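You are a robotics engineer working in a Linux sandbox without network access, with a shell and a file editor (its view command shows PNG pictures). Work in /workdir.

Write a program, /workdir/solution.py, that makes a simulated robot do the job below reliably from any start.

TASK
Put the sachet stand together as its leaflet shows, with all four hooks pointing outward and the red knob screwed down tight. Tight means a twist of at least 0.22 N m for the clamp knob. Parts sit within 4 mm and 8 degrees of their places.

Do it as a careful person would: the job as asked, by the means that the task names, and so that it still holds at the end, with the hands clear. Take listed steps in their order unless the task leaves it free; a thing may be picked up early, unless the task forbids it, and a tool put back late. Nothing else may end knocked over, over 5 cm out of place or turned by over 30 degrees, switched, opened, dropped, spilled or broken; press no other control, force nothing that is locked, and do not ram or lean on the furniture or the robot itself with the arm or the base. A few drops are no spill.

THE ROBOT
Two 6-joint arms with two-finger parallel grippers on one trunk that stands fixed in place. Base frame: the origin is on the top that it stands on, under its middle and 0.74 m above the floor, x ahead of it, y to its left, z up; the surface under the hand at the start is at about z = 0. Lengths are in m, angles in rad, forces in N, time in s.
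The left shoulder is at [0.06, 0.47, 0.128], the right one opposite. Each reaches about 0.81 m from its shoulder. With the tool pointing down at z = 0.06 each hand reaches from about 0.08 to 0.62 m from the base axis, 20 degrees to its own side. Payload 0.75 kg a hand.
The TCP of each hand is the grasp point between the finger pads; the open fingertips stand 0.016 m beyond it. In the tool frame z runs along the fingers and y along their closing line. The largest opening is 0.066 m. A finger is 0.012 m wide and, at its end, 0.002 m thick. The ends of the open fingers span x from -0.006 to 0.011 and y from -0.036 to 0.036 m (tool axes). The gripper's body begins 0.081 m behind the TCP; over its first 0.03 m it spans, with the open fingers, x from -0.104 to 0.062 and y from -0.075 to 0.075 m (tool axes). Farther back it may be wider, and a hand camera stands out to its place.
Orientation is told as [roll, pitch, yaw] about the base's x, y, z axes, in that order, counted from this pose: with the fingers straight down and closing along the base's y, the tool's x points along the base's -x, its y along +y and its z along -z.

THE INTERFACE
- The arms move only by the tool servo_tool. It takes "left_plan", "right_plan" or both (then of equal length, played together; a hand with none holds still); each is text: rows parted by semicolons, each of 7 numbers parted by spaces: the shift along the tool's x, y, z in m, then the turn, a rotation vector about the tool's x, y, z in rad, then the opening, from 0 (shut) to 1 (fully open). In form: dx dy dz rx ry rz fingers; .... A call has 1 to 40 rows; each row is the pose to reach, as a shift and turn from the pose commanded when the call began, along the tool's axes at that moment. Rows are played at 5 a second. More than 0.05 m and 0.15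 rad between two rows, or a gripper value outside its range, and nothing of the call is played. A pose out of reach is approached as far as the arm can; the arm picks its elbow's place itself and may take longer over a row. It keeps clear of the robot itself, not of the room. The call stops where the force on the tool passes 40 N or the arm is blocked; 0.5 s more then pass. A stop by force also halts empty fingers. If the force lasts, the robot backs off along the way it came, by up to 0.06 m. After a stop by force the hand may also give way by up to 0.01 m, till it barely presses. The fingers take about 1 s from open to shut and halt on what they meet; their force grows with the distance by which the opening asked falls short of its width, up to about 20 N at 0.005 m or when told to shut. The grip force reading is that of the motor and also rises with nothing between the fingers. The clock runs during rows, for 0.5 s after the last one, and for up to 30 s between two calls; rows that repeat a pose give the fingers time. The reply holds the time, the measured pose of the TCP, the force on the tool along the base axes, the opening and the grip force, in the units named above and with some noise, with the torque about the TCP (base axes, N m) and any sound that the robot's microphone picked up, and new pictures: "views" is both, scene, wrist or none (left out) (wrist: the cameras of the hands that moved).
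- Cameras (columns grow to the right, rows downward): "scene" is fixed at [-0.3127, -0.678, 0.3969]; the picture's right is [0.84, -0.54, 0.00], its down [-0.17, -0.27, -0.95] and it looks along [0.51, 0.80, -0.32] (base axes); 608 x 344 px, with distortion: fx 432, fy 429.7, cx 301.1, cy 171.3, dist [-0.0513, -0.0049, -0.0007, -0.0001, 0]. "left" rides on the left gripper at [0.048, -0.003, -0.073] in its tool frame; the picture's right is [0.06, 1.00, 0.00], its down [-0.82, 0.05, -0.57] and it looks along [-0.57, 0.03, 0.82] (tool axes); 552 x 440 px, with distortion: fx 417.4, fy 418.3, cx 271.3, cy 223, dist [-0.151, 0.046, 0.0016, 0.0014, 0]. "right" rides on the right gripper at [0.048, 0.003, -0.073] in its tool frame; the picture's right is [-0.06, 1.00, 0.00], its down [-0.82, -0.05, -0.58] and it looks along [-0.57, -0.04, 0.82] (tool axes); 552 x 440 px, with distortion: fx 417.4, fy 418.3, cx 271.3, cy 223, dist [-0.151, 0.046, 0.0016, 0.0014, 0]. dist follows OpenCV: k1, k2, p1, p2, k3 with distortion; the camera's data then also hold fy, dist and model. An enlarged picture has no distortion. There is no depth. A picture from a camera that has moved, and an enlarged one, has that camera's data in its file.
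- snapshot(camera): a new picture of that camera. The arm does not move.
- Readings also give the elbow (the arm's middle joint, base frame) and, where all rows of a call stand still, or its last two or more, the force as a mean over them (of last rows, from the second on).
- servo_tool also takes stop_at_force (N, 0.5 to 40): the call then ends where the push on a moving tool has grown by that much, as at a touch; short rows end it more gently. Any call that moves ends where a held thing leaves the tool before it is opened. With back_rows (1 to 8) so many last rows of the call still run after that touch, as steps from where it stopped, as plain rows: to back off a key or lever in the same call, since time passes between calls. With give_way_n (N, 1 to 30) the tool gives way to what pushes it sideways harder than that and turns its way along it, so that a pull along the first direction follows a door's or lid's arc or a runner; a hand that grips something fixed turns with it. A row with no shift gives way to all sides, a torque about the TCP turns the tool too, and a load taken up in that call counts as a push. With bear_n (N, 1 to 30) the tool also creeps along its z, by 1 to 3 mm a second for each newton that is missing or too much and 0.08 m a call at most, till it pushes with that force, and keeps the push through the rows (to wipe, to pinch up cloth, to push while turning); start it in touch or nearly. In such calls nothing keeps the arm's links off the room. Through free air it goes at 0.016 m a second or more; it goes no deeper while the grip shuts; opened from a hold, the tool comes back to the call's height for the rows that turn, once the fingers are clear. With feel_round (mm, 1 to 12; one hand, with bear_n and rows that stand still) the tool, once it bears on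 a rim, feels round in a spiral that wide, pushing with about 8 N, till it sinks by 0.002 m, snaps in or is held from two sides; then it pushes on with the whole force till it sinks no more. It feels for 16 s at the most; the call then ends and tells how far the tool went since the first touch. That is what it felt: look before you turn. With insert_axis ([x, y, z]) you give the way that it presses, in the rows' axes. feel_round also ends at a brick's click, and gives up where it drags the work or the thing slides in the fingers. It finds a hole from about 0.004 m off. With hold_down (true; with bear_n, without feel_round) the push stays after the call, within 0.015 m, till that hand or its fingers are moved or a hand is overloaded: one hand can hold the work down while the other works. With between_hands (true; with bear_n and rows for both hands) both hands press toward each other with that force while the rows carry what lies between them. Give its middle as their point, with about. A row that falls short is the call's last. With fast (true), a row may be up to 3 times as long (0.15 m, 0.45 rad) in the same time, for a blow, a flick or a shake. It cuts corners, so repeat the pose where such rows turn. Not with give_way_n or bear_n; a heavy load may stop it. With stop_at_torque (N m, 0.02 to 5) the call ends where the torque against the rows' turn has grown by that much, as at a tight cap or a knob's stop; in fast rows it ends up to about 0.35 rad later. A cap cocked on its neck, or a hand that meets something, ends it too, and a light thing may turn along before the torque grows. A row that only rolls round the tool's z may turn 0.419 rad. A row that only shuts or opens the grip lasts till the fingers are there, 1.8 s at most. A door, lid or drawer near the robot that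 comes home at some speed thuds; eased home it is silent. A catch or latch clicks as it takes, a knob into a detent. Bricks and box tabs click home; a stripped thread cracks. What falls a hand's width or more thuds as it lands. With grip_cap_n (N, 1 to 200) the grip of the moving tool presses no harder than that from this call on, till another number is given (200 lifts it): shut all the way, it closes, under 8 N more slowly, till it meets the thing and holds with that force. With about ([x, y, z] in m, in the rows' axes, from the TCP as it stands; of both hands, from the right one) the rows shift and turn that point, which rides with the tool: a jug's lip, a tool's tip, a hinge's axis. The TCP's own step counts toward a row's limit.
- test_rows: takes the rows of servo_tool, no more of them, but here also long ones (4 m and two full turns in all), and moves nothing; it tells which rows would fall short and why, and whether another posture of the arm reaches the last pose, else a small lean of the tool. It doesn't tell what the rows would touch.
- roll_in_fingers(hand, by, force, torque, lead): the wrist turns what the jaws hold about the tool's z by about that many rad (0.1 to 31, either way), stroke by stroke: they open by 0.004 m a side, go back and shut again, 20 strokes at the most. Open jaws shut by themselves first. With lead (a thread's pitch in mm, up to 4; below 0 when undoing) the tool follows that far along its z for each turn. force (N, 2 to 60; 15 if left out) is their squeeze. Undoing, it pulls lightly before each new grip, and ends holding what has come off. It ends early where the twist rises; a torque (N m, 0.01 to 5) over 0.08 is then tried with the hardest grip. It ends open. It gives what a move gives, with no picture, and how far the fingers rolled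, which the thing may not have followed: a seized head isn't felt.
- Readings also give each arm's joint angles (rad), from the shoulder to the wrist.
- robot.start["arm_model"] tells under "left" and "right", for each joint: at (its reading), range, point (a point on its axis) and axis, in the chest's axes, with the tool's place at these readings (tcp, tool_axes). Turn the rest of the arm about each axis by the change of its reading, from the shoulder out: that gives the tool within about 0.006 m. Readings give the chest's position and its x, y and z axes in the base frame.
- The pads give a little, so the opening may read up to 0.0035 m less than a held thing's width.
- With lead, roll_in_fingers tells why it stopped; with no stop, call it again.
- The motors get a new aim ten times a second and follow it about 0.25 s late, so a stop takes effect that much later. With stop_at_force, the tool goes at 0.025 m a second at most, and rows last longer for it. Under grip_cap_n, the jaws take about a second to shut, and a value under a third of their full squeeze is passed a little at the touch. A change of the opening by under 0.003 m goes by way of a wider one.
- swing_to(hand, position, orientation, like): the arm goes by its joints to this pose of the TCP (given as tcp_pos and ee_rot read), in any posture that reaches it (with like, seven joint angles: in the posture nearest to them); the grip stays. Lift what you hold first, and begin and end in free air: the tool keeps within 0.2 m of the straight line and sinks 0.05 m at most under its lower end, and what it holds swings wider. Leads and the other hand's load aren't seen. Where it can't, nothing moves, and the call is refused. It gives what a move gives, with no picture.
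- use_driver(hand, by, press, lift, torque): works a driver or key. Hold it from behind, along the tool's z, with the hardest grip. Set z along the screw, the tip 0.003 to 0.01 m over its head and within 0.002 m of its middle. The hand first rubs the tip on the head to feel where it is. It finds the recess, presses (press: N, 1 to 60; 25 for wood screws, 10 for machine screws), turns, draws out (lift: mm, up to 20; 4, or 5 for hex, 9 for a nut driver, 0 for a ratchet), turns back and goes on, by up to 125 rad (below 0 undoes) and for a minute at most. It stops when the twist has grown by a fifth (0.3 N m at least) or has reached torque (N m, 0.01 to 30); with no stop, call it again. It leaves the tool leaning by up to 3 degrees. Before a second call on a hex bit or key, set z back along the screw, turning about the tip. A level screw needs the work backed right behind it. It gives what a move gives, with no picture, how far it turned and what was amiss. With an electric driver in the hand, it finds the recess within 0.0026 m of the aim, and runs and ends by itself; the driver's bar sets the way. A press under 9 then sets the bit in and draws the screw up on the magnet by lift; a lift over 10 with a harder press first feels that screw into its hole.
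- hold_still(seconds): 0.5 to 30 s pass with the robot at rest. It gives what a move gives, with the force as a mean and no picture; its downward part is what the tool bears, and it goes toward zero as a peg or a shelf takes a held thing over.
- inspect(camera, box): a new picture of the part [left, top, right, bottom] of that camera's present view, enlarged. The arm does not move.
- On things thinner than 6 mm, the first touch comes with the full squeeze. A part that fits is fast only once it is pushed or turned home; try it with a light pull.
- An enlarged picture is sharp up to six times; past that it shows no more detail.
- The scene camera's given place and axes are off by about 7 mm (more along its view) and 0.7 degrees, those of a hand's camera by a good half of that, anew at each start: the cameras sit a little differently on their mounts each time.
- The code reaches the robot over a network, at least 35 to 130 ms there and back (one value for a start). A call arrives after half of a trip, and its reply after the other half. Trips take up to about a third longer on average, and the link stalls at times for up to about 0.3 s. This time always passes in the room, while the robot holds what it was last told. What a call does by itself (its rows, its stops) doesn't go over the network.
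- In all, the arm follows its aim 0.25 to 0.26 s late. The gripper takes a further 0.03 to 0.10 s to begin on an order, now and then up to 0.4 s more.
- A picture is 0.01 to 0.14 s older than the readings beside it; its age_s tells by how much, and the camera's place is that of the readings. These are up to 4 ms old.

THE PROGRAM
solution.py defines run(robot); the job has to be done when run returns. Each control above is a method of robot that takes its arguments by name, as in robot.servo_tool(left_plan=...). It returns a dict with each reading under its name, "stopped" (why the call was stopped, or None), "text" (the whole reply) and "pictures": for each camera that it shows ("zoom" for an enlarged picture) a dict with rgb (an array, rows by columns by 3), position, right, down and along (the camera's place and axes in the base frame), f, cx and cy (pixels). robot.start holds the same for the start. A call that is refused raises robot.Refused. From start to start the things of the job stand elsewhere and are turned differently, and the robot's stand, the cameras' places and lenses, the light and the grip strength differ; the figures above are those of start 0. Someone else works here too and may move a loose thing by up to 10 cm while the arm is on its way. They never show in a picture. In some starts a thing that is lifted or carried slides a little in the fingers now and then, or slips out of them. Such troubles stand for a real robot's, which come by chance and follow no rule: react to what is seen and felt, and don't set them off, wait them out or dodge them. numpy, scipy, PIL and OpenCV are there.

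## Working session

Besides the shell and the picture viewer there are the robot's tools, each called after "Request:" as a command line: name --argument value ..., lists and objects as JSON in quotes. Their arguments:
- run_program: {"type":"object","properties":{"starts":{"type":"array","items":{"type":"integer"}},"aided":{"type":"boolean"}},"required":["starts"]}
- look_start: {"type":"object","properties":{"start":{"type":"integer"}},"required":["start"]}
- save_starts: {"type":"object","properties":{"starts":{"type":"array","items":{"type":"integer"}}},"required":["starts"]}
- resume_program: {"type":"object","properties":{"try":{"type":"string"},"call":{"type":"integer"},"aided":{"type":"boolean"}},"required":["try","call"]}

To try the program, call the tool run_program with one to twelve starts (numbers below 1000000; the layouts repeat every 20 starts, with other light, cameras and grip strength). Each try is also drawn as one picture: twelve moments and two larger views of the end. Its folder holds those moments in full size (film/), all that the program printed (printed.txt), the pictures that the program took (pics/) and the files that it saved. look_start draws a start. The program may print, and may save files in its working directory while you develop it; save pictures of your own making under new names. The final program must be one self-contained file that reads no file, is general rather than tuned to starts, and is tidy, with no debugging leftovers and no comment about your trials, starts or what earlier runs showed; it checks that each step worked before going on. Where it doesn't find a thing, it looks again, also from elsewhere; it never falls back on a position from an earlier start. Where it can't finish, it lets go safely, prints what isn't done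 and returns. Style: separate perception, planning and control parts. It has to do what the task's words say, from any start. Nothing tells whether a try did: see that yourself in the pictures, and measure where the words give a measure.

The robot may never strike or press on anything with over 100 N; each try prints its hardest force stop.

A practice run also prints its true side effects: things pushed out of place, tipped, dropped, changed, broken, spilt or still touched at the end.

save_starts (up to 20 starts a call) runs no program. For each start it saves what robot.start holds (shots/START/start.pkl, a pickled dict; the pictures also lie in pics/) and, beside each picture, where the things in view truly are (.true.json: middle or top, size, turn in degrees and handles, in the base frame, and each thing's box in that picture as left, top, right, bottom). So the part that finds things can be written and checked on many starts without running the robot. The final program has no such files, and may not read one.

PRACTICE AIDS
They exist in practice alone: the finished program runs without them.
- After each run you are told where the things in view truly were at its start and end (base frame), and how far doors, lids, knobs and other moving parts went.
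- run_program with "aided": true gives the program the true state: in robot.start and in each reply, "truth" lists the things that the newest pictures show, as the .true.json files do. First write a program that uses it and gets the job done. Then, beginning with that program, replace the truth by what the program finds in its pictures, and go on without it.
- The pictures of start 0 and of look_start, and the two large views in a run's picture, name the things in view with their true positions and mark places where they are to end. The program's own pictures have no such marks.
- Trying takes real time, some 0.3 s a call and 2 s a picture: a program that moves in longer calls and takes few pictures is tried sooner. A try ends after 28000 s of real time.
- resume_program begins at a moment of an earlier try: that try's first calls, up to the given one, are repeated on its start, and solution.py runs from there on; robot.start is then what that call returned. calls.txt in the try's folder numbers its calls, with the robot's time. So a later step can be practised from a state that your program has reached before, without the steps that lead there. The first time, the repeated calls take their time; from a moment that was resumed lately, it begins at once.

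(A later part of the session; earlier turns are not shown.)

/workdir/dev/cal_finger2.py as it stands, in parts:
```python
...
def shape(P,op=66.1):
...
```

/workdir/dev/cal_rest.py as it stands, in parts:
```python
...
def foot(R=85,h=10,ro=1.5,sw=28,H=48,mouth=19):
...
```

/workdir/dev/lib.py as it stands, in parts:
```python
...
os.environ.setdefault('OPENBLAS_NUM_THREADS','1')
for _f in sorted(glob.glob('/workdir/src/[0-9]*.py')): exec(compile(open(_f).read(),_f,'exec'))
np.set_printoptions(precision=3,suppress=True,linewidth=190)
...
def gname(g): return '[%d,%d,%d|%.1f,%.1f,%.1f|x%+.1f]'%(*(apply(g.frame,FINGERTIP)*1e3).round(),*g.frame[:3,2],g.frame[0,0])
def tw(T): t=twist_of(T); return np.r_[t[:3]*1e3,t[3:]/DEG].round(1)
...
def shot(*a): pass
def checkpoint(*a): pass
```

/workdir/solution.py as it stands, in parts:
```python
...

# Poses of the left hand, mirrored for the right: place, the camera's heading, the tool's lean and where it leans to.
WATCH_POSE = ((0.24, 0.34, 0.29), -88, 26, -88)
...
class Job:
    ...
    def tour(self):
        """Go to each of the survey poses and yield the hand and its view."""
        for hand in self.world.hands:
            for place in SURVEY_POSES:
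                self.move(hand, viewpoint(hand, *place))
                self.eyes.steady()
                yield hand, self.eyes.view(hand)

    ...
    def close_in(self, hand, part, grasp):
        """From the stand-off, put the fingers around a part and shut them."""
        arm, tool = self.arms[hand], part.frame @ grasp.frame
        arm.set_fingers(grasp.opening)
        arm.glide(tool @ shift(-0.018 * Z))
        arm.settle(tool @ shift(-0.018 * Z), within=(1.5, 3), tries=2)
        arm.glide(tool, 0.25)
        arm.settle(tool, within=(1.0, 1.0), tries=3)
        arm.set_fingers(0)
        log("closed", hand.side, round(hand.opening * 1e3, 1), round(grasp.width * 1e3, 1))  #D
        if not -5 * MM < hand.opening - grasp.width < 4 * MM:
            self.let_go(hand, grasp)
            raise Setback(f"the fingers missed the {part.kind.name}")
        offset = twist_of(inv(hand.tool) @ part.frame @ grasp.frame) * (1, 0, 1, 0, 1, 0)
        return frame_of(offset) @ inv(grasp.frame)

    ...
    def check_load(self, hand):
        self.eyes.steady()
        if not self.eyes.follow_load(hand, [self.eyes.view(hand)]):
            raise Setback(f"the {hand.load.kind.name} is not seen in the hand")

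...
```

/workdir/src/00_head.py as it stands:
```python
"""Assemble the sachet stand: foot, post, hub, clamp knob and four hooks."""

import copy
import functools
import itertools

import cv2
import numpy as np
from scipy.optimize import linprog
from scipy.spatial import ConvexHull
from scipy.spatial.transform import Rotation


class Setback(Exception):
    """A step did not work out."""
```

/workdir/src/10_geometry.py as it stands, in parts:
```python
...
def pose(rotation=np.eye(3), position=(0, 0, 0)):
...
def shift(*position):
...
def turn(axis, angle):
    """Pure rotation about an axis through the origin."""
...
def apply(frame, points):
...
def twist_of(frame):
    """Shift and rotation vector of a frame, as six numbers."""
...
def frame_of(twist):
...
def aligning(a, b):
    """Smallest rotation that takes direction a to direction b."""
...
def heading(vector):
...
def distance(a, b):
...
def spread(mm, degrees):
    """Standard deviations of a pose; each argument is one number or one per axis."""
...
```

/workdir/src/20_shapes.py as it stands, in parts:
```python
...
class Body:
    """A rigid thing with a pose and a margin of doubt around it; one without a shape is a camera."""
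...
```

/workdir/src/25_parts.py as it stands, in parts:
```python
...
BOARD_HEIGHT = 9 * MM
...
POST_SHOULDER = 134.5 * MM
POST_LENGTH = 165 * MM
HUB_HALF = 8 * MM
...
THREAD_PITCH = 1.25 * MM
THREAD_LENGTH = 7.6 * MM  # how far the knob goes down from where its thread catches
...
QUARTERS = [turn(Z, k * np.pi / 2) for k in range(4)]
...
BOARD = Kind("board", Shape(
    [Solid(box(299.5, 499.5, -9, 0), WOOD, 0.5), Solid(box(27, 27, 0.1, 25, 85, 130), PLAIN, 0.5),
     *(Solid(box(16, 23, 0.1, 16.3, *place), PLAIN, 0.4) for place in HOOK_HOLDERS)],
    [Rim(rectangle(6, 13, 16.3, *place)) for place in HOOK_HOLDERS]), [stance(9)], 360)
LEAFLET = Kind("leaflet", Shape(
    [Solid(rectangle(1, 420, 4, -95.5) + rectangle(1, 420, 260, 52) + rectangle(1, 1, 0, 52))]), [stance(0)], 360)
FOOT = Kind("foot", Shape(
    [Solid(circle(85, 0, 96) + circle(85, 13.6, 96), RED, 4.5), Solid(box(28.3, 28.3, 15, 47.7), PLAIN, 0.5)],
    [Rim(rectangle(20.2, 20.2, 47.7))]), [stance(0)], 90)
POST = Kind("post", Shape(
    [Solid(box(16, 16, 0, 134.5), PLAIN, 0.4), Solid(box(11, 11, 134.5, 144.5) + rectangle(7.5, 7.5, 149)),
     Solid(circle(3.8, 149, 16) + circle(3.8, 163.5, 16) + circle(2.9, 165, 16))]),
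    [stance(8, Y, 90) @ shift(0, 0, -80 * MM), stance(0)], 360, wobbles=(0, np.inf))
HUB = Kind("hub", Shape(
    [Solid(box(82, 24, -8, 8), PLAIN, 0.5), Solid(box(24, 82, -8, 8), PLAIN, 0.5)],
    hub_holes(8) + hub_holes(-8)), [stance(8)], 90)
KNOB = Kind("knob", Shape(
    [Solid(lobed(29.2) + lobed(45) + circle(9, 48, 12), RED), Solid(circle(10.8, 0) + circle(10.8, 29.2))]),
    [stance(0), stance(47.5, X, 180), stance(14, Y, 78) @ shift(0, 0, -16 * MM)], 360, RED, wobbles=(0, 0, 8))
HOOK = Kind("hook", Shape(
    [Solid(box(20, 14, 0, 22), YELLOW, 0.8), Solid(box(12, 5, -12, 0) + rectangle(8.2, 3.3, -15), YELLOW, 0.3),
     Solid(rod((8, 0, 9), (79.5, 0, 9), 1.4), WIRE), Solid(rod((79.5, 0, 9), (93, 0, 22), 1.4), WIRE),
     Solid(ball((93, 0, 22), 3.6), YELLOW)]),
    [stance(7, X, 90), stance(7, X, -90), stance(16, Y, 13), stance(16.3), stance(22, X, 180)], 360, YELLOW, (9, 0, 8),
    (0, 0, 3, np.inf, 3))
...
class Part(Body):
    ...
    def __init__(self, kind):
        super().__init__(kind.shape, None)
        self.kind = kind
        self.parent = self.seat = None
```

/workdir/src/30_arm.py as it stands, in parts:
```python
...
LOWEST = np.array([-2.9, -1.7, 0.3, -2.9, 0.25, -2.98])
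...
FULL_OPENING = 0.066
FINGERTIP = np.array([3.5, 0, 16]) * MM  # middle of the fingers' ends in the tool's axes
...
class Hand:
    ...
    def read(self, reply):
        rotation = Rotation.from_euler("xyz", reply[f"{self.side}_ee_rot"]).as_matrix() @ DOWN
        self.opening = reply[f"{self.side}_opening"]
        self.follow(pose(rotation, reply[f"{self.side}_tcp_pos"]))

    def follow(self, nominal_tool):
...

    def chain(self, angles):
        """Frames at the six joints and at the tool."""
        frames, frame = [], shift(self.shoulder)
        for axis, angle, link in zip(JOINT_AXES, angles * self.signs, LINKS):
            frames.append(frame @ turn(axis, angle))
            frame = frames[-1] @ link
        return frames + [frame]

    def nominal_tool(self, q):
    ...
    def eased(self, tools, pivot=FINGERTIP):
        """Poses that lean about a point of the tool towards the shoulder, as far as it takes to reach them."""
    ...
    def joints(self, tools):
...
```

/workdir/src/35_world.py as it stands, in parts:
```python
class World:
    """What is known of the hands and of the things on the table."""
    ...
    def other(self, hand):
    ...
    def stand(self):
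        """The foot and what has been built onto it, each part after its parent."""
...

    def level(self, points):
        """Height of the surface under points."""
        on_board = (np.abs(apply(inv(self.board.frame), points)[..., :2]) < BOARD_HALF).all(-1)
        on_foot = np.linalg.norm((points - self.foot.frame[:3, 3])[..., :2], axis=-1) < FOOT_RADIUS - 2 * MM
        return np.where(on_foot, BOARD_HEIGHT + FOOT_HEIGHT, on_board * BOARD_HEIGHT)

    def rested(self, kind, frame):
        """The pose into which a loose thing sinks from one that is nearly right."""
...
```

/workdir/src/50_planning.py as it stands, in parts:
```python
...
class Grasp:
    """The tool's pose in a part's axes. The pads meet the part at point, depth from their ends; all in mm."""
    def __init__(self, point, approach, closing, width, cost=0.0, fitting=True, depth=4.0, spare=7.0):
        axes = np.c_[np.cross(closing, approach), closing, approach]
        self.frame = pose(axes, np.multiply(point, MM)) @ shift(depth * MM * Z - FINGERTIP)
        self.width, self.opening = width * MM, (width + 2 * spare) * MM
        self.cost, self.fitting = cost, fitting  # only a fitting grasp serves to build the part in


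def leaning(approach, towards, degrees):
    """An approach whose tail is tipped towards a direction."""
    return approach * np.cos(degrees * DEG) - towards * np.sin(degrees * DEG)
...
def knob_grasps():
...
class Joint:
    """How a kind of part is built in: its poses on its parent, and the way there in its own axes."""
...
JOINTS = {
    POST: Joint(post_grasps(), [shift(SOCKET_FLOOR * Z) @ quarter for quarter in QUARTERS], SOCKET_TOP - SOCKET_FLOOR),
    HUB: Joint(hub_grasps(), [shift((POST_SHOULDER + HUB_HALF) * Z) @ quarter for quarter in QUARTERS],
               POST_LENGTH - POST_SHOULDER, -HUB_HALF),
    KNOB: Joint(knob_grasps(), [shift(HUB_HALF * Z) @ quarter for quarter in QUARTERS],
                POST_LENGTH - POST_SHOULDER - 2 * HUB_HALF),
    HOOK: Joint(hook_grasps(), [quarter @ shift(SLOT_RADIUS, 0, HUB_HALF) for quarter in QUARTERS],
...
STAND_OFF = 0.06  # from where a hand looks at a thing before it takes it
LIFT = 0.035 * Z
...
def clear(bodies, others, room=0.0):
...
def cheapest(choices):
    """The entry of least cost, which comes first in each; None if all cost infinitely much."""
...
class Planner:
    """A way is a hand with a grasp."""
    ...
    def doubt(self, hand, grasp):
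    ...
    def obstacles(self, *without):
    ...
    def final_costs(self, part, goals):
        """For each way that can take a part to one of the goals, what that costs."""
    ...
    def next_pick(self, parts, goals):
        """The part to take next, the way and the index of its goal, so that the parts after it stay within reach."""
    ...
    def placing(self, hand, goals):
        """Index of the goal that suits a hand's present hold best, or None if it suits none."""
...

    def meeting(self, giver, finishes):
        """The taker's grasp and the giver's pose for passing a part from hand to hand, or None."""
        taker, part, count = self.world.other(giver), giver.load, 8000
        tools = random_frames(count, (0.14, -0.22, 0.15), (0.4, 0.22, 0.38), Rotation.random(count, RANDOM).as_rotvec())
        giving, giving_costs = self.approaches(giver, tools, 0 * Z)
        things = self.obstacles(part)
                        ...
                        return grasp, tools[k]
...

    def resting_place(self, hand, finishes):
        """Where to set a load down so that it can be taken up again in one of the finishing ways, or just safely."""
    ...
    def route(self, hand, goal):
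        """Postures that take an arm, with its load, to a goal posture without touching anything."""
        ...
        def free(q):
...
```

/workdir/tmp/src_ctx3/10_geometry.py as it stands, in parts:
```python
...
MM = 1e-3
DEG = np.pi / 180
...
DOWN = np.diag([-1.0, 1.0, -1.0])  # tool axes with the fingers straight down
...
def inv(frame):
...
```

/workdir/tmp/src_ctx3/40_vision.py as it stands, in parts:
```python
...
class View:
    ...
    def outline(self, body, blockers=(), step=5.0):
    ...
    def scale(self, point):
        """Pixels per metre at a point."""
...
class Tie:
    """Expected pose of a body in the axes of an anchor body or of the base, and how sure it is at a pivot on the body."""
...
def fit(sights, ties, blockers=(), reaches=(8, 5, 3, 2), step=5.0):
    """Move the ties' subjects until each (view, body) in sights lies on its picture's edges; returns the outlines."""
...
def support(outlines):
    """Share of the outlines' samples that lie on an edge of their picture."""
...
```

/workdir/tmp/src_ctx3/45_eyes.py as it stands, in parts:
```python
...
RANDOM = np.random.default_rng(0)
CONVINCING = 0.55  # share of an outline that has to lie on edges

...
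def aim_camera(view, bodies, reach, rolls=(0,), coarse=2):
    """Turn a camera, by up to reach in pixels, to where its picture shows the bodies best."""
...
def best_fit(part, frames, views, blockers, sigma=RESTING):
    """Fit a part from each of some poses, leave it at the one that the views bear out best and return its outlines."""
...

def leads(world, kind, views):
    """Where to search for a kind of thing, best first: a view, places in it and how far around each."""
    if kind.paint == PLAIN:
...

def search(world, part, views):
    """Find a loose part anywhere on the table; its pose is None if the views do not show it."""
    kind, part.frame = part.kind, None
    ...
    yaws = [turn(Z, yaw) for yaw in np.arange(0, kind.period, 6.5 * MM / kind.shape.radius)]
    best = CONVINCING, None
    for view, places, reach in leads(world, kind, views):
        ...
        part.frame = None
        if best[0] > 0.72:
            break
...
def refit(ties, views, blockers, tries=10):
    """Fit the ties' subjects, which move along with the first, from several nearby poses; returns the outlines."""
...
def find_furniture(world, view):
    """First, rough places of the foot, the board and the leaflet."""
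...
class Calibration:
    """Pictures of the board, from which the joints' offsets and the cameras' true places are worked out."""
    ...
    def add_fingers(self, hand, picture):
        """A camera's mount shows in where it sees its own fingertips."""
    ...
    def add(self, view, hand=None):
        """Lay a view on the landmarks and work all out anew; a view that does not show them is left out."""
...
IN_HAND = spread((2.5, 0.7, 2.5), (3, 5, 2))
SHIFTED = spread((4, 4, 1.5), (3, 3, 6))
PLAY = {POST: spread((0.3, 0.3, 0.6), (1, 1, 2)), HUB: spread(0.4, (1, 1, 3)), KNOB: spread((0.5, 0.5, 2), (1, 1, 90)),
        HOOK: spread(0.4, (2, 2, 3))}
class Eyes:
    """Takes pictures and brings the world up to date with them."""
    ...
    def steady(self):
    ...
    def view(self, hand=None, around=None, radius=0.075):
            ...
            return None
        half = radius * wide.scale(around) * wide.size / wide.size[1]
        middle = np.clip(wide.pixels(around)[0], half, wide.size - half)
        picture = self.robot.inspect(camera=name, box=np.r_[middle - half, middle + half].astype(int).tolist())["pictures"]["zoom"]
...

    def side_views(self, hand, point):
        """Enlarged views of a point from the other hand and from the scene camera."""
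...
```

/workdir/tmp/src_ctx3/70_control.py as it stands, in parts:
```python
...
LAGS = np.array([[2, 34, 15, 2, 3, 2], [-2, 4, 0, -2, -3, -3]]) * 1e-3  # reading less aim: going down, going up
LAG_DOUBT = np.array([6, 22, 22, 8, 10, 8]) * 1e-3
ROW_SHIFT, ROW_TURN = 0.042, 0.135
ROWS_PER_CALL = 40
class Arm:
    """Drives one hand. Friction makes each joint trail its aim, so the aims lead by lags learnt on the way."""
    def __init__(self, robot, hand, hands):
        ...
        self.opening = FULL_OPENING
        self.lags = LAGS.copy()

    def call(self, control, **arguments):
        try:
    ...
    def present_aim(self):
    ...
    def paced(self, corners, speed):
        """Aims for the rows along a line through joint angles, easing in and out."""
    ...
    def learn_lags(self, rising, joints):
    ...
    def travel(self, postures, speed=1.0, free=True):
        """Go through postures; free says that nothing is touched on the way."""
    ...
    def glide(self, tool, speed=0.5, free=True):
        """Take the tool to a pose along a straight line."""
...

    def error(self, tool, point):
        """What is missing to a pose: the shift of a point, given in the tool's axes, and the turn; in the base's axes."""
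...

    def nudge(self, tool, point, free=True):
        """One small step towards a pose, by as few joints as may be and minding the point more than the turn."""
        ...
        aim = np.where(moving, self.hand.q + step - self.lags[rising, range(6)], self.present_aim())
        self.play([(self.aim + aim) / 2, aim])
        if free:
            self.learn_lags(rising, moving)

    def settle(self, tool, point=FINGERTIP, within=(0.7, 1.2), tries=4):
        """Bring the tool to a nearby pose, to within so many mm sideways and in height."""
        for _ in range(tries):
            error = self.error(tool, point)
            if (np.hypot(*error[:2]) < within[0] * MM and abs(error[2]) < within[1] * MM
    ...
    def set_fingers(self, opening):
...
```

```bash
cd /workdir && cat > src/80_task.py <<'E'

# ======================================================================================
# The job: moving about and handling the parts
# ======================================================================================

# Poses of the left hand, mirrored for the right: place, the camera's heading, the tool's lean and where it leans to.
WATCH_POSE = ((0.24, 0.34, 0.29), -88, 26, -88)
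SURVEY_POSES = [((0.22, 0.33, 0.3), -70, 0, 0), ((0.33, 0.16, 0.29), 70, 28, -50), ((0.27, 0.14, 0.28), -70, 14, -30),
                ((0.2, 0.16, 0.28), -115, 15, -150), ((0.27, 0.3, 0.29), 175, 8, 60), WATCH_POSE]
LAST_LOOK = 0.02  # how far short of a grasp a hand checks its aim


def viewpoint(hand, place, yaw, lean, towards):
    mirror = np.sign(hand.shoulder[1])
    axis = np.cross(turn(Z, mirror * towards * DEG)[:3, 0], Z)
    return shift(np.multiply(place, (1, mirror, 1))) @ turn(axis, lean * DEG) @ turn(Z, mirror * yaw * DEG) @ pose(DOWN)


class Handling:
    def __init__(self, robot):
        self.world = World(robot.start)
        self.eyes = Eyes(robot, self.world)
        self.planner = Planner(self.world)
        self.arms = {hand: Arm(robot, hand, self.world.hands) for hand in self.world.hands}

    def move(self, hand, tool):
        self.arms[hand].leave()
        self.arms[hand].travel(self.planner.route(hand, hand.joints(tool)), 0.6 if hand.load else 1.0)

    def park(self, hand):
        tool = viewpoint(hand, *WATCH_POSE)
        if distance(hand.tool, tool) > 0.03:
            self.move(hand, tool)
        if not hand.load and self.arms[hand].opening < FULL_OPENING:
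            self.arms[hand].set_fingers(FULL_OPENING)

    def tour(self):
        """Go to each of the survey poses and yield the hand and its view."""
        for hand in self.world.hands:
            for place in SURVEY_POSES:
                self.move(hand, viewpoint(hand, *place))
                self.eyes.steady()
                yield hand, self.eyes.view(hand)

    def survey(self):
        """Calibrate the arms and the cameras on the board, and find the parts."""
        world, eyes = self.world, self.eyes
        calibration = Calibration(world, eyes.scene_camera)
        for hand in world.hands:
            calibration.add_fingers(hand, eyes.lenses[hand.side])
            self.move(hand, viewpoint(hand, *SURVEY_POSES[0]))
        view = eyes.view()
        view.camera = eyes.scene_camera
        find_furniture(world, view)
        calibration.add(view)
        for hand, view in self.tour():
            calibration.add(view, hand)
        log("offsets", [(hand.offsets.angles / DEG).round(1) for hand in world.hands])  #D
        for part in (*world.hooks, world.knob, world.hub):
            search(world, part, calibration.views, calibration.views)
        shot(calibration.views, world.things(), world.things(), "survey")  #D

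    def find(self, part):
        """Look for a loose part from where the hands rest, then from all around."""
        for hand in self.world.hands:
            self.park(hand)
        self.eyes.steady()
        views = [self.eyes.view(hand) for hand in self.world.hands] + [self.eyes.view()]
        if not search(self.world, part, views, views, SURE):
            for _, view in self.tour():
                views.append(view)
                if search(self.world, part, [view], views, SURE):
                    break
            else:
                search(self.world, part, views, views)
        shot(views, [part], self.world.things(), "find")  #D
        for hand in self.world.hands:
            self.park(hand)

    def take(self, hand, part, grasp):
        """Go to a part, correct the aim by eye on the way in and grip it."""
        arm = self.arms[hand]
        self.move(hand, part.frame @ grasp.frame @ shift(-STAND_OFF * Z))
        arm.set_fingers(FULL_OPENING)
        arm.way_out = hand.tool
        for back, speed, within in ((LAST_LOOK, 0.5, (1.5, 2.5)), (0.0, 0.25, (0.9, 0.9))):
            self.eyes.steady()
            self.eyes.follow_part(part, self.eyes.view(hand))
            tool = part.frame @ grasp.frame @ shift(-back * Z)
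            if back:
                arm.set_fingers(grasp.opening)
            arm.glide(tool, speed)
            arm.settle(tool, within=within, tries=3)
        arm.set_fingers(0)
        log("closed", hand.side, round(hand.opening * 1e3, 1), round(grasp.width * 1e3, 1))  #D
        if not grasp.grips(hand.opening):
            arm.set_fingers(grasp.opening)
            raise Setback(f"the fingers missed the {part.kind.name}")
        offset = twist_of(inv(hand.tool) @ part.frame @ grasp.frame) * (1, 0, 1, 0, 1, 0)
        hand.load, hand.grasp, hand.grip = part, grasp, frame_of(offset) @ inv(grasp.frame)

    def let_go(self, hand):
        arm = self.arms[hand]
        hand.load, arm.way_out = None, hand.tool @ shift(-STAND_OFF * Z)
        arm.set_fingers(hand.grasp.opening)
        arm.leave()

    def check_load(self, hand):
        self.eyes.steady()
        if not self.eyes.follow_load(hand, self.eyes.view(hand)):
            raise Setback(f"the {hand.load.kind.name} is not seen in the hand")

    def pick(self, hand, part, grasp):
        self.park(self.world.other(hand))
        self.take(hand, part, grasp)
        self.arms[hand].way_out = shift(LIFT) @ hand.tool
        self.arms[hand].leave()
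        self.check_load(hand)

    def hand_over(self, giver, grasp, tool):
        taker, part = self.world.other(giver), giver.load
        self.park(taker)
        self.move(giver, tool)
        self.check_load(giver)
        giver.load = None
        try:
            self.take(taker, part, grasp)
        except Setback:
            giver.load, part.frame = part, giver.tool @ giver.grip
            self.planner.doubt(taker, grasp)
            raise
        self.arms[taker].way_out = None
        self.let_go(giver)
        self.check_load(taker)
        self.park(giver)

    def set_down(self, hand, frame):
        arm, part = self.arms[hand], hand.load
        self.park(self.world.other(hand))
        self.move(hand, shift(LIFT) @ frame @ inv(hand.grip))
        self.eyes.steady()
        self.eyes.follow_load(hand, self.eyes.view(hand))
        arm.way_out, tool = hand.tool, frame @ inv(hand.grip)
        arm.glide(shift(8 * MM * Z) @ tool, 0.25)
        arm.settle(shift(8 * MM * Z) @ tool, within=(2, 1.5), tries=2)
        arm.glide(shift(-2 * MM * Z) @ tool, 0.1, free=False)
        self.let_go(hand)
        part.frame = self.world.rested(part.kind, part.frame)


# ======================================================================================
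# The job: building parts in
# ======================================================================================

STROKE = 5.5  # how far the wrist turns the knob with one grip
TIGHT, TIGHT_ENOUGH = 0.38, 0.3  # readings of the twist, which include the wrist's friction
WRIST_STIFFNESS = 12.8  # N m per rad


class Insertion:
    """Takes the part in a hand into a seat on its parent."""

    def __init__(self, handling, hand, parent, seat):
        self.handling, self.hand, self.parent, self.seat = handling, hand, parent, seat
        self.arm, self.part, self.joint = handling.arms[hand], hand.load, JOINTS[hand.load.kind]

    def tool(self, offset):
        """The hand's pose with the part at an offset from its seat."""
        tool = self.parent.frame @ self.seat @ shift(offset) @ inv(self.hand.grip)
        return self.hand.eased(tool, apply(self.hand.grip, self.joint.tip))

    def look(self):
        """Where the part's tip truly is, counted from where it has to end."""
        if not self.handling.eyes.line_up(self.hand, apply(self.part.frame, self.joint.tip)):
            raise Setback(f"the {self.part.kind.name} is not seen in the hand")
        log("miss", ((apply(inv(self.parent.frame @ self.seat) @ self.part.frame, self.joint.tip) - self.joint.tip) * 1e3).round(1), tw(inv(self.parent.frame @ self.seat) @ self.part.frame)[3:])  #D
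        return apply(inv(self.parent.frame @ self.seat) @ self.part.frame, self.joint.tip) - self.joint.tip

    def line_up(self):
        self.look()
        for _ in range(4):
            self.arm.settle(self.tool(self.joint.start), apply(self.hand.grip, self.joint.tip), (0.5, 1.2), 5)
            miss = self.look() - self.joint.start
            if np.hypot(*miss[:2]) < 0.9 * MM and miss[2] < 2.5 * MM:
                break

    def sink(self):
        """Lower the part until it is home; tells whether it got there."""
        self.arm.glide(self.tool(self.joint.start - 9 * MM * Z), 0.08, free=False)
        for push in (2 * MM, 5 * MM, 9 * MM):
            self.arm.glide(self.tool(-push * Z), 0.15, free=False)
            height = self.look()[2]
            if height < SEATED or height > self.joint.entry - 3 * MM:
                break
        return height < SEATED

    def run(self):
        self.handling.park(self.handling.world.other(self.hand))
        self.handling.move(self.hand, self.tool(self.joint.hover))
        for _ in range(3):
            self.arm.way_out = self.tool(self.joint.hover)
            self.line_up()
            if self.sink():
                return
            self.arm.glide(self.tool(self.joint.start + 4 * MM * Z), 0.15)
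        raise Setback(f"the {self.part.kind.name} does not go home")


class Threading(Insertion):
    """Sets the knob on the stud with the wrist wound back, so that the first stroke catches the thread."""

    def run(self):
        roll = self.hand.roll(self.hand.joints(self.tool(0 * Z)))
        self.seat = self.seat @ turn(Z, roll + STROKE / 2)
        super().run()
        self.arm.roll(STROKE)


class Job(Handling):
    def next_step(self):
        """The parts that come next in the leaflet, their parent and the seats that are still free."""
        world = self.world
        for part, parent in ((world.post, world.foot), (world.hub, world.post), (world.knob, world.hub)):
            if not part.parent:
                return [part], parent, JOINTS[part.kind].seats
        taken = [id(hook.seat) for hook in world.hooks if hook.parent]
        return ([hook for hook in world.hooks if not hook.parent], world.hub,
                [seat for seat in JOINTS[HOOK].seats if id(seat) not in taken])

    def confirm(self, hand, part, parent):
        """Count a part as built in if it is seen in its seat."""
        if self.eyes.sits(hand, part, parent, JOINTS[part.kind].entry):
            part.parent = parent
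        return part.parent is parent

    def deliver(self, hand, parent, seats):
        """Build a hand's load in, or else pass it on to a hold that allows that."""
        part = hand.load
        if part.kind is HOOK and any(seat is part.seat for seat in seats):
            seats = [part.seat]
        goals = [parent.frame @ seat for seat in seats]
        choice = self.planner.placing(hand, goals)
        if choice is None:
            finishes = self.planner.final_costs(part, goals)
            meeting = self.planner.meeting(hand, finishes)
            log("pass on", len(finishes), meeting and gname(meeting[0]))  #D
            if meeting:
                self.hand_over(hand, *meeting)
            else:
                self.set_down(hand, self.planner.resting_place(hand, finishes))
            return
        part.seat = seats[choice]
        (Threading if part.kind is KNOB else Insertion)(self, hand, parent, part.seat).run()
        self.let_go(hand)
        if not self.confirm(hand, part, parent):
            raise Setback(f"the {part.kind.name} is not seen in its seat")

    def turn_home(self, hand, gap):
        """One stroke on the knob, in small steps where it nears the hub; tells whether it has come tight."""
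        arm = self.arms[hand]
        free_run = np.clip((gap - 0.4 * MM) / THREAD_PITCH * 2 * np.pi, 0, STROKE)
        twists = []
        for angle in [free_run] + [0.15] * int((STROKE - free_run) / 0.15):
            arm.roll(angle)
            twists.append(hand.twist)
            if hand.twist > TIGHT or sum(twist > TIGHT_ENOUGH for twist in twists) > 3:
                log("twists", np.round(twists, 2))  #D
                return True
        log("twists", np.round(twists, 2))  #D
        return False

    def centre_play(self, hand):
        """Tightening leaves the post against one side of its socket; ease it back without loosening the knob."""
        self.arms[hand].roll(-hand.twist / WRIST_STIFFNESS)
        for _ in range(3):
            if hand.twist > -0.04:
                self.arms[hand].roll(-1.5 * DEG)
                log("back", round(hand.twist, 2))  #D

    def tighten(self):
        world, knob = self.world, self.world.knob
        hand, grasp = self.planner.screwing()
        arm, gaps = self.arms[hand], []
        self.park(world.other(hand))
        self.move(hand, knob.frame @ grasp.frame @ shift(-STAND_OFF * Z))
        arm.way_out = hand.tool
        while len(gaps) < 4 or gaps[-1] < gaps[-4] - THREAD_PITCH / 2:
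            arm.set_fingers(0.9 * FULL_OPENING)
            arm.roll(-STROKE / 2 - hand.roll(arm.present_aim()))
            gaps.append(self.eyes.knob_gap(hand))
            axis, height = world.hub.frame[:3, 2], grasp.frame[2, 3]
            tool = pose(aligning(hand.tool[:3, 2], -axis)[:3, :3] @ hand.tool[:3, :3], apply(knob.frame, height * Z))
            arm.way_out = tool @ shift(-STAND_OFF * Z)
            if distance(hand.tool, tool) > 0.01:
                arm.glide(tool, 0.3)
            arm.settle(tool, 0 * Z, (0.8, 1.5), 3)
            arm.set_fingers(0)
            if not grasp.grips(hand.opening):
                break
            hand.load, hand.grasp, hand.grip = knob, grasp, inv(hand.tool) @ knob.frame
            try:
                arm.glide(shift(-5 * MM * Z) @ hand.tool, 0.2, free=False)
                world.knob_tight = self.turn_home(hand, gaps[-1]) and gaps[-1] < 2 * THREAD_PITCH
                if world.knob_tight:
                    self.centre_play(hand)
                    break
            finally:
                hand.load, arm.way_out = None, hand.tool @ shift(-STAND_OFF * Z)
                arm.set_fingers(0.9 * FULL_OPENING)
        arm.set_fingers(0.9 * FULL_OPENING)
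        arm.leave()
        if not world.knob_tight:
            self.planner.doubt(hand, grasp)
            raise Setback("the knob does not come tight")
        self.eyes.knob_gap(hand)

    def advance(self):
        """Do the next thing that the state of the work calls for."""
        world = self.world
        if world.knob.parent and not world.knob_tight:
            return self.tighten()
        parts, parent, seats = self.next_step()
        for hand in world.hands:
            if hand.load:
                return self.deliver(hand, parent, seats)
        for part in parts:
            if part.frame is None and part.searches < 2:
                part.searches += 1
                if part.seat is not None:
                    for hand in world.hands:
                        self.park(hand)
                    if any(self.confirm(hand, part, parent) for hand in world.hands):
                        return None
                return self.find(part) if part.frame is None else None
        parts = [part for part in parts if part.frame is not None]
        if not parts:
            raise Impasse("a part cannot be found")
        part, (hand, grasp), choice = self.planner.next_pick(parts, [parent.frame @ seat for seat in seats])
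        part.searches, part.seat = 0, seats[choice]
        try:
            return self.pick(hand, part, grasp)
        except Setback:
            self.planner.doubt(hand, grasp)
            raise

    def recover(self):
        """Get the hands clear and find out what they still hold."""
        for hand in self.world.hands:
            self.arms[hand].leave()
        for hand in self.world.hands:
            if hand.load:
                self.eyes.steady()
                if not hand.grasp.grips(hand.opening):
                    hand.load.frame, hand.load = None, None
                elif not self.eyes.follow_load(hand, self.eyes.view(hand)):
                    self.put_aside(hand)

    def put_aside(self, hand):
        """Let go of a load close above a free place, however it is held."""
        part = hand.load
        self.park(self.world.other(hand))
        self.move(hand, shift(0.012 * Z) @ self.planner.resting_place(hand, {}) @ inv(hand.grip))
        self.let_go(hand)
        part.frame = None

    def review(self):
        """Look at the finished stand from where the hands rest; a hook that has left its slot counts as loose again."""
        for hand in self.world.hands:
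            self.park(hand)
        for hook in self.world.hooks:
            hook.parent = None
            any(self.confirm(hand, hook, self.world.hub) for hand in self.world.hands)

    def assemble(self):
        self.survey()
        troubled = False
        for _ in range(MOST_STEPS):
            checkpoint(self, "step")  #D
            try:
                if troubled:
                    troubled = False
                    self.recover()
                if self.world.undone():
                    self.advance()
                else:
                    self.review()
                    if not self.world.undone():
                        return
            except Setback as setback:
                log("SETBACK", setback)  #D
                troubled = True

    def withdraw(self):
        """Put down what is still held and take the hands away."""
        for hand in self.world.hands:
            try:
                if hand.load:
                    self.put_aside(hand)
                self.park(hand)
            except Setback as setback:
                print(f"The {hand.side} hand could not withdraw: {setback}.")


MOST_STEPS = 70


def run(robot):
    job = Job(robot)
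    try:
        job.assemble()
    except (Setback, Impasse) as reason:
        print(f"Giving up: {reason}.")
    job.withdraw()
    if job.world.undone():
        print(f"Not done: {', '.join(job.world.undone())}.")
E
python3 - <<'E'
def sub(p,a,b,n=1):
    p='/workdir/src/'+p; s=open(p).read(); assert s.count(a)>=1,(p,a); open(p,'w').write(s.replace(a,b) if n==0 else s.replace(a,b,n))
sub('00_head.py','''    """A step did not work out."""
''','''    """A step did not work out, but may be tried again."""


class Impasse(Exception):
    """The job cannot go on."""
''')
sub('25_parts.py','''        self.parent = self.seat = None
''','''        self.parent = self.seat = None
        self.searches = 0  # how often it has been looked for since it was last in hand
''')
sub('30_arm.py','''        self.follow(pose(rotation''','''        self.twist = -rotation[:, 2] @ reply[f"{self.side}_wrist_torque"]  # against a clockwise roll
        self.follow(pose(rotation''')
sub('30_arm.py','''    def chain(self''','''    def roll(self, q):
        """The last joint's angle, clockwise as seen from behind the hand."""
        return q[5] * self.signs[5]

    def chain(self''')
sub('35_world.py','''    def level(self''','''    def undone(self):
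        steps = [f"{part.kind.name} not in place" for part in (self.post, self.hub, self.knob, *self.hooks) if not part.parent]
        return steps + ["knob not tight"] * (not self.knob_tight)

    def level(self''')
p='50_planning.py'
sub(p,'''  # only a fitting grasp serves to build the part in
''','''  # only a fitting grasp serves to build the part in

    def grips(self, opening):
        return max(self.width - 5 * MM, 0.6 * MM) < opening < self.width + 4 * MM
''')
sub(p,'''    KNOB: Joint(knob_grasps(), [shift(HUB_HALF * Z) @ quarter for quarter in QUARTERS],
                POST_LENGTH - POST_SHOULDER - 2 * HUB_HALF),''','''    KNOB: Joint(knob_grasps(), [shift((HUB_HALF + THREAD_LENGTH) * Z) @ quarter for quarter in QUARTERS[::2]],
                POST_LENGTH - POST_SHOULDER - 2 * HUB_HALF - THREAD_LENGTH),''')
sub(p,'''    def meeting(self''','''    def screwing(self):
        """The way that suits best for turning the knob where it is."""
        knob = self.world.knob
        best = cheapest((cost, way) for way, (cost, _) in self.finishes(KNOB, knob.frame, self.obstacles(knob)).items())
        if not best:
            raise Setback("no hand can reach the knob")
        return best[1]

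    def meeting(self''')
p='70_control.py'
sub(p,'''        self.lags = LAGS.copy()
''','''        self.lags = LAGS.copy()
        self.way_out = None  # while the hand is close to things, the pose to which it has to go straight back
''')
sub(p,'''    def error(self''','''    def leave(self):
        tool, self.way_out = self.way_out, None
        if tool is not None:
            self.glide(tool, 0.3)

    def roll(self, angle):
        """Turn the last joint alone."""
        end = self.present_aim() + np.eye(6)[5] * self.hand.signs[5] * angle
        self.play(np.linspace(self.aim, end, int(abs(angle) / ROW_ROLL) + 2)[1:])

    def error(self''')
sub(p,'ROW_SHIFT, ROW_TURN = 0.042, 0.135','ROW_SHIFT, ROW_TURN, ROW_ROLL = 0.042, 0.135, 0.4')
sub(p,'''        for _ in range(tries):
            error = self.error(tool, point)''','''        tool = self.hand.eased(tool, point)
        for _ in range(tries):
            error = self.error(tool, point)''')
sub(p,'''        self.play([(self.aim + aim) / 2, aim])
        if free:
            self.learn_lags(rising, moving)
''','''        self.play(self.paced([self.aim, np.maximum(aim, LOWEST - 0.05)], 0.15))
        self.learn_lags(rising, moving)
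''')
sub(p,'def nudge(self, tool, point, free=True):','def nudge(self, tool, point):')
p='45_eyes.py'
sub(p,'CONVINCING = 0.55  # share of an outline that has to lie on edges','CONVINCING, SURE = 0.55, 0.72  # shares of an outline that lie on edges')
sub(p,'''def search(world, part, views):
    """Find a loose part anywhere on the table; its pose is None if the views do not show it."""''','''def search(world, part, new_views, views, least=CONVINCING):
    """Find a loose part anywhere in some of the views; its pose is None if all of them do not bear a find out."""''')
sub(p,'best = CONVINCING, None','best = least, None')
sub(p,'leads(world, kind, views):\n        if kind','leads(world, kind, new_views):\n        if kind')
sub(p,'if best[0] > 0.72:','if best[0] > SURE:')
s=open('/workdir/src/45_eyes.py').read()
s=s[:s.index('    def side_views')]+'''    def side_views(self, hand, point, radius=0.075):
        """Enlarged views of a point from the other hand and from the scene camera."""
        views = [self.view(self.world.other(hand), point, radius), self.view(None, point, radius)]
        return [view for view in views if view]

    def stand_ties(self):
        foot, *others = self.world.stand()
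        upright = shift(*foot.frame[:2, 3], BOARD_HEIGHT) @ turn(Z, heading(foot.frame[:, 0]))
        return [Tie(foot, spread((4, 4, 1.2), (0.5, 0.5, 5)), frame=upright),
                *(Tie(part, PLAY[part.kind], part.parent, part.seat) for part in others)]

    def grip_tie(self, hand, sigma=IN_HAND):
        pads = apply(inv(hand.grip), FINGERTIP - 4 * MM * Z)
        return Tie(hand.load, sigma, Body(None, hand.tool), hand.grip, pads)

    def follow_part(self, part, view):
        """Correct the pose of a loose part that should be about where it was."""
        before = part.frame
        share = support(refit([Tie(part, SHIFTED)], [view], self.world.things()))
        log("follow", part.kind.name, round(share, 2), tw(inv(before) @ part.frame))  #D
        shot([view], [part], self.world.things(), "follow")  #D
        if share < CONVINCING:
            search(self.world, part, [view], [view], SURE)
        if share < CONVINCING or distance(before, part.frame) > 0.015:
            raise Setback(f"the {part.kind.name} is not where it was")

    def follow_load(self, hand, view):
        """Measure how a hand holds its load, which may have slid; tells whether the view shows it."""
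        best = CONVINCING, hand.grip
        for sigma, tries in ((IN_HAND, 12), (SLID, 50)):
            share = support(refit([self.grip_tie(hand, sigma)], [view], self.world.things(), tries))
            log("load", hand.load.kind.name, round(share, 2), tw(inv(hand.tool) @ hand.load.frame @ inv(hand.grip)))  #D
            shot([view], [hand.load], self.world.things(), "load")  #D
            if share > best[0]:
                best = share, inv(hand.tool) @ hand.load.frame
            hand.load.frame = hand.tool @ best[1]
            if best[0] > CONVINCING:
                hand.grip = best[1]
                return True
        return False

    def fit_together(self, ties, main, others):
        """Fit the ties' subjects in one view that sets the axes and in others whose cameras may be a little off."""
        bodies, blockers = [tie.subject for tie in ties], self.world.things()
        views, camera_ties = [main], []
        for view in others:
            tie = Tie(view.camera, spread(2, 0.25))
            aim_camera(view, bodies, 0.008 * view.scale(bodies[-1].centre))
            share = support(fit([(view, body) for body in bodies], [tie], blockers))
            log("   side view", round(share, 2), tw(inv(tie.frame) @ view.camera.frame))  #D
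            if share > 0.35:
                views.append(view)
                camera_ties.append(tie)
        outlines = fit(list(itertools.product(views, bodies)), ties + camera_ties, blockers, (8, 5, 3, 2, 2), 4)
        shot([main, *others], bodies, blockers, "together")  #D
        log("together", {body.kind.name: round(float(support([o for o in outlines if o.body is body])), 2) for body in bodies})  #D
        return views, outlines

    def follow_stand(self, view):
        """Correct the stand's pose from one view; returns its ties."""
        ties = self.stand_ties()
        before = self.world.foot.frame  #D
        share = support(refit(ties, [view], self.world.things(), 4))
        log("stand", round(share, 2), tw(inv(before) @ self.world.foot.frame))  #D
        return ties

    def line_up(self, hand, point):
        """Measure a hand's load and the stand against each other; tells whether the load was seen."""
        self.steady()
        main, others = self.view(hand), self.side_views(hand, point)
        ties = self.follow_stand(main)
        self.follow_load(hand, main)
        _, outlines = self.fit_together([*ties, self.grip_tie(hand)], main, others)
        hand.grip = inv(hand.tool) @ hand.load.frame
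        return support([outline for outline in outlines if outline.body is hand.load]) > 0.4

    def stand_views(self, hand, part):
        """Views of a part's place from all cameras, laid on the stand."""
        self.steady()
        radius = max(0.075, 1.4 * part.shape.radius)
        main = self.view(hand, part.centre, radius) or self.view(hand)
        return self.fit_together(self.follow_stand(main), main, self.side_views(hand, part.centre, radius))[0]

    def sits(self, hand, part, parent, entry):
        """Tells whether a part is down in its seat; its pose is None if it is not seen there at all."""
        part.frame = parent.frame @ part.seat
        views = self.stand_views(hand, part)
        frames = [parent.frame @ part.seat @ shift(height * Z) for height in np.arange(0, entry + 2 * MM, 3 * MM)]
        share = best_fit(part, frames, views, self.world.things(), PLAY[part.kind] + spread(1, 1))
        miss = twist_of(inv(parent.frame @ part.seat) @ part.frame)
        log("sits", part.kind.name, round(share, 2), tw(frame_of(miss)))  #D
        shot(views, [part], self.world.things(), "sits")  #D
        if share < 0.5:
            part.frame = None
        return share >= 0.5 and miss[2] < SEATED and np.hypot(*miss[:2]) < 2.5 * MM and np.hypot(*miss[3:5]) < 6 * DEG

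    def knob_gap(self, hand):
        """Measure how far the knob stands above the hub."""
        knob, hub = self.world.knob, self.world.hub
        seen = inv(hub.frame) @ knob.frame
        knob.seat = shift(seen[2, 3] * Z) @ turn(Z, heading(seen[:, 0]))
        knob.frame, knob.parent = hub.frame @ knob.seat, None
        views = self.stand_views(hand, knob)
        frames = [hub.frame @ knob.seat @ shift(drop * Z) @ turn(Z, yaw * DEG) for drop in (0, -MM) for yaw in (0, 15, 30)]
        share = best_fit(knob, frames, views, self.world.things(), PLAY[KNOB])
        log("knob gap", round(share, 2), tw(inv(hub.frame @ shift(HUB_HALF * Z)) @ knob.frame))  #D
        shot(views, [knob], self.world.things(), "gap")  #D
        if share < 0.4 and not self.world.knob_tight:
            knob.frame = None
            raise Setback("the knob is not seen on the stud")
        seen = inv(hub.frame) @ knob.frame
        knob.seat, knob.parent = shift(seen[2, 3] * Z) @ turn(Z, heading(seen[:, 0])), hub
        return seen[2, 3] - HUB_HALF
'''
open('/workdir/src/45_eyes.py','w').write(s)
sub(p,'''SHIFTED = spread''','''SLID = spread((7, 1, 7), (15, 25, 8))
SEATED = 1.8 * MM  # the most that a part may seem to stand above its seat
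SHIFTED = spread''')
sub(p,'''        half = radius * wide.scale(around) * wide.size / wide.size[1]
''','''        half = min(radius * wide.scale(around) / wide.size[1], 0.49) * wide.size
''')
E
cat > dev/mock.py <<'E'
# kinematic dry run of the whole job from truth; perception and servo are ideal
exec(open('/workdir/dev/lib.py').read())
CEN={'hook':(41.5,0,3.5),'knob':(0,0,23.5),'post':(0,0,82.5),'foot':(0,0,24),'hub':(0,0,0),'board':(0,0,8),'leaflet':(0,0,133)}
def truth_world(w,s,rng):
    things=json.load(open(f'/workdir/shots/{s%20}/pics/000_scene.true.json'))['things']
    for p in w.parts:
        t=next((t for t in things if p.kind.name in t['name']),None)
        if t is None: print('no truth',p.kind.name); continue
        things.remove(t); yaw=t['yaw']+(90 if p.kind in(BOARD,FOOT,POST,LEAFLET) else 0); R=turn(Z,yaw*DEG)
        if p.kind is KNOB and t['tilt']>90: R=R@turn(X,np.pi)
        if p.kind is HOOK: R=R@(turn(X,rng.choice([-1,1])*np.pi/2) if t['tilt']>45 else turn(Y,t['tilt']*DEG))
        p.frame=shift(t['centre'])@R@shift(-np.array(CEN[p.kind.name])*MM)
        if p.kind is BOARD: p.frame[2,3]=.009
        if p.kind is HUB or p.kind is HOOK and t['tilt']>5: p.frame=w.rested(p.kind,p.frame)
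OUT=[]; V=os.environ.get('V')
def log(*a):
    if V: print(*a)
    if a[0]=='plan': OUT.append('| %s %s %s'%(a[2],a[3][0].upper(),a[1]))
    if a[0]=='pass on': OUT.append('>hand' if a[2] else '>table')
    if a[0]=='SETBACK': OUT.append('!!'+str(a[1]))
def play(s,aims,**o):
    s.aim=aims[-1]; s.hand.follow(s.hand.nominal_tool(s.aim)); s.hand.twist=.4; s.hand.opening=s.opening; ROWS[0]+=len(aims)+3
    assert (np.abs(aims)[:,[0,3,5]]<3.05).all(),aims
ROWS=[0]; LAGS*=0; Arm.play=play; Arm.take_aim=lambda s:setattr(s,'aim',s.hand.q); Grasp.grips=lambda s,o:True
Eyes.steady=lambda s:None; Eyes.view=lambda s,*a:None; Eyes.follow_part=lambda *a:None; Eyes.follow_load=lambda *a:True; Eyes.line_up=lambda *a:True
def sits(s,hand,part,parent,entry): part.frame=parent.frame@part.seat; return True
def gap(s,hand): k=s.world.knob; k.seat=shift(HUB_HALF*Z); k.frame=s.world.hub.frame@k.seat; return 0
Eyes.sits=sits; Eyes.knob_gap=gap
class R:
    def __init__(s,n): s.start=pickle.load(open(f'/workdir/shots/{n%20}/start.pkl','rb'))
def mock(s,alter=None):
    OUT.clear(); ROWS[0]=0; t=time.time(); job=Job(R(s)); truth_world(job.world,s,np.random.default_rng(s))
    if alter: alter(job.world)
    job.survey=lambda:[job.park(h) for h in job.world.hands]; job.find=lambda p:None
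    try: job.assemble()
    except Impasse as e: OUT.append('IMPASSE')
    print(s,' '.join(OUT[:24]),job.world.undone() or '','cpu %.0f motion %.0f'%(time.time()-t,ROWS[0]/5),flush=True); return job
MOST_STEPS=26
if __name__=='__main__':
    for s in map(int,sys.argv[1:]): mock(s)
E
(timeout 550 python3 dev/mock.py 0 1 2 3 4 > tmp/m1.txt 2>&1 &) ; timeout 550 python3 dev/mock.py 5 6 7 19 15 > tmp/m2.txt 2>&1; sleep 5; cat tmp/m1.txt tmp/m2.txt | cut -c1-400
```

```text
0 | post L 0.3 | hub L 0.3 | knob R 0.5 | hook R 8.0 | hook R 7.3 | hook L 6.6 | hook R 4.9 >table | hook R 4.9 >table | hook R 4.9 >table | hook R 4.9 >table | hook R 4.9 >table | hook R 4.9 >table | hook R 4.9 ['hook not in place'] cpu 94 motion 328
1 | post L 0.6 | hub L 0.4 | knob R 0.6 | hook R 15.3 >hand | hook R 9.1 | hook R 7.1 | hook R 2.3  cpu 33 motion 272
2 | post L 0.5 | hub L 0.3 | knob L 0.8 | hook R 9.8 | hook R 9.4 >hand | hook R 4.5 | hook R 2.5  cpu 34 motion 286
3 | post L 0.7 | hub L 0.5 | knob R 1.4 | hook R 9.4 | hook R 9.2 >hand | hook R 3.7 | hook R 2.1  cpu 31 motion 280
4 | post L 0.7 | hub L 0.6 | knob R 0.4 | hook R 10.9 >table | hook R 8.6 | hook L 6.0 | hook R 3.5 | hook R 1.1  cpu 48 motion 295
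5 | post L 0.8 | hub R 0.3 | knob L 4.4 >hand | hook R 12.7 | hook L 10.0 | hook R 7.6 >hand | hook R 2.5  cpu 30 motion 350
6 | post L 0.6 | hub L 0.3 | knob L 1.4 | hook R 13.9 >hand | hook L 9.2 >table | hook R 6.0 | hook R 3.6 | hook R 1.3  cpu 38 motion 302
7 | post L 0.5 | hub L 0.2 | knob L 4.7 >hand | hook R 111.5 >table | hook L 108.8 | hook R 106.6 >hand | hook R 101.7 !!no hand can take the hook to its place !!no hand can take the hook to its place !!no hand can take the hook to its place !!no hand can take the hook to its place !!no hand can take the hook to its place !!no hand can take the hook to its place !!no hand can take the hook to its 
19 | post L 0.6 | hub L 0.3 | knob L 2.4 | hook R 11.0 >hand | hook L 6.0 | hook R 3.0 | hook R 0.5  cpu 33 motion 275
15 | post L 0.3 | hub L 0.6 | knob L 5.0 >hand | hook R 12.4 | hook R 10.3 | hook R 8.3 | hook R 7.3 >table | hook R 5.0 >table | hook R 4.9 >table | hook R 4.9 >table | hook R 4.9 >table | hook R 4.8 >table ['hook not in place'] cpu 100 motion 358
```

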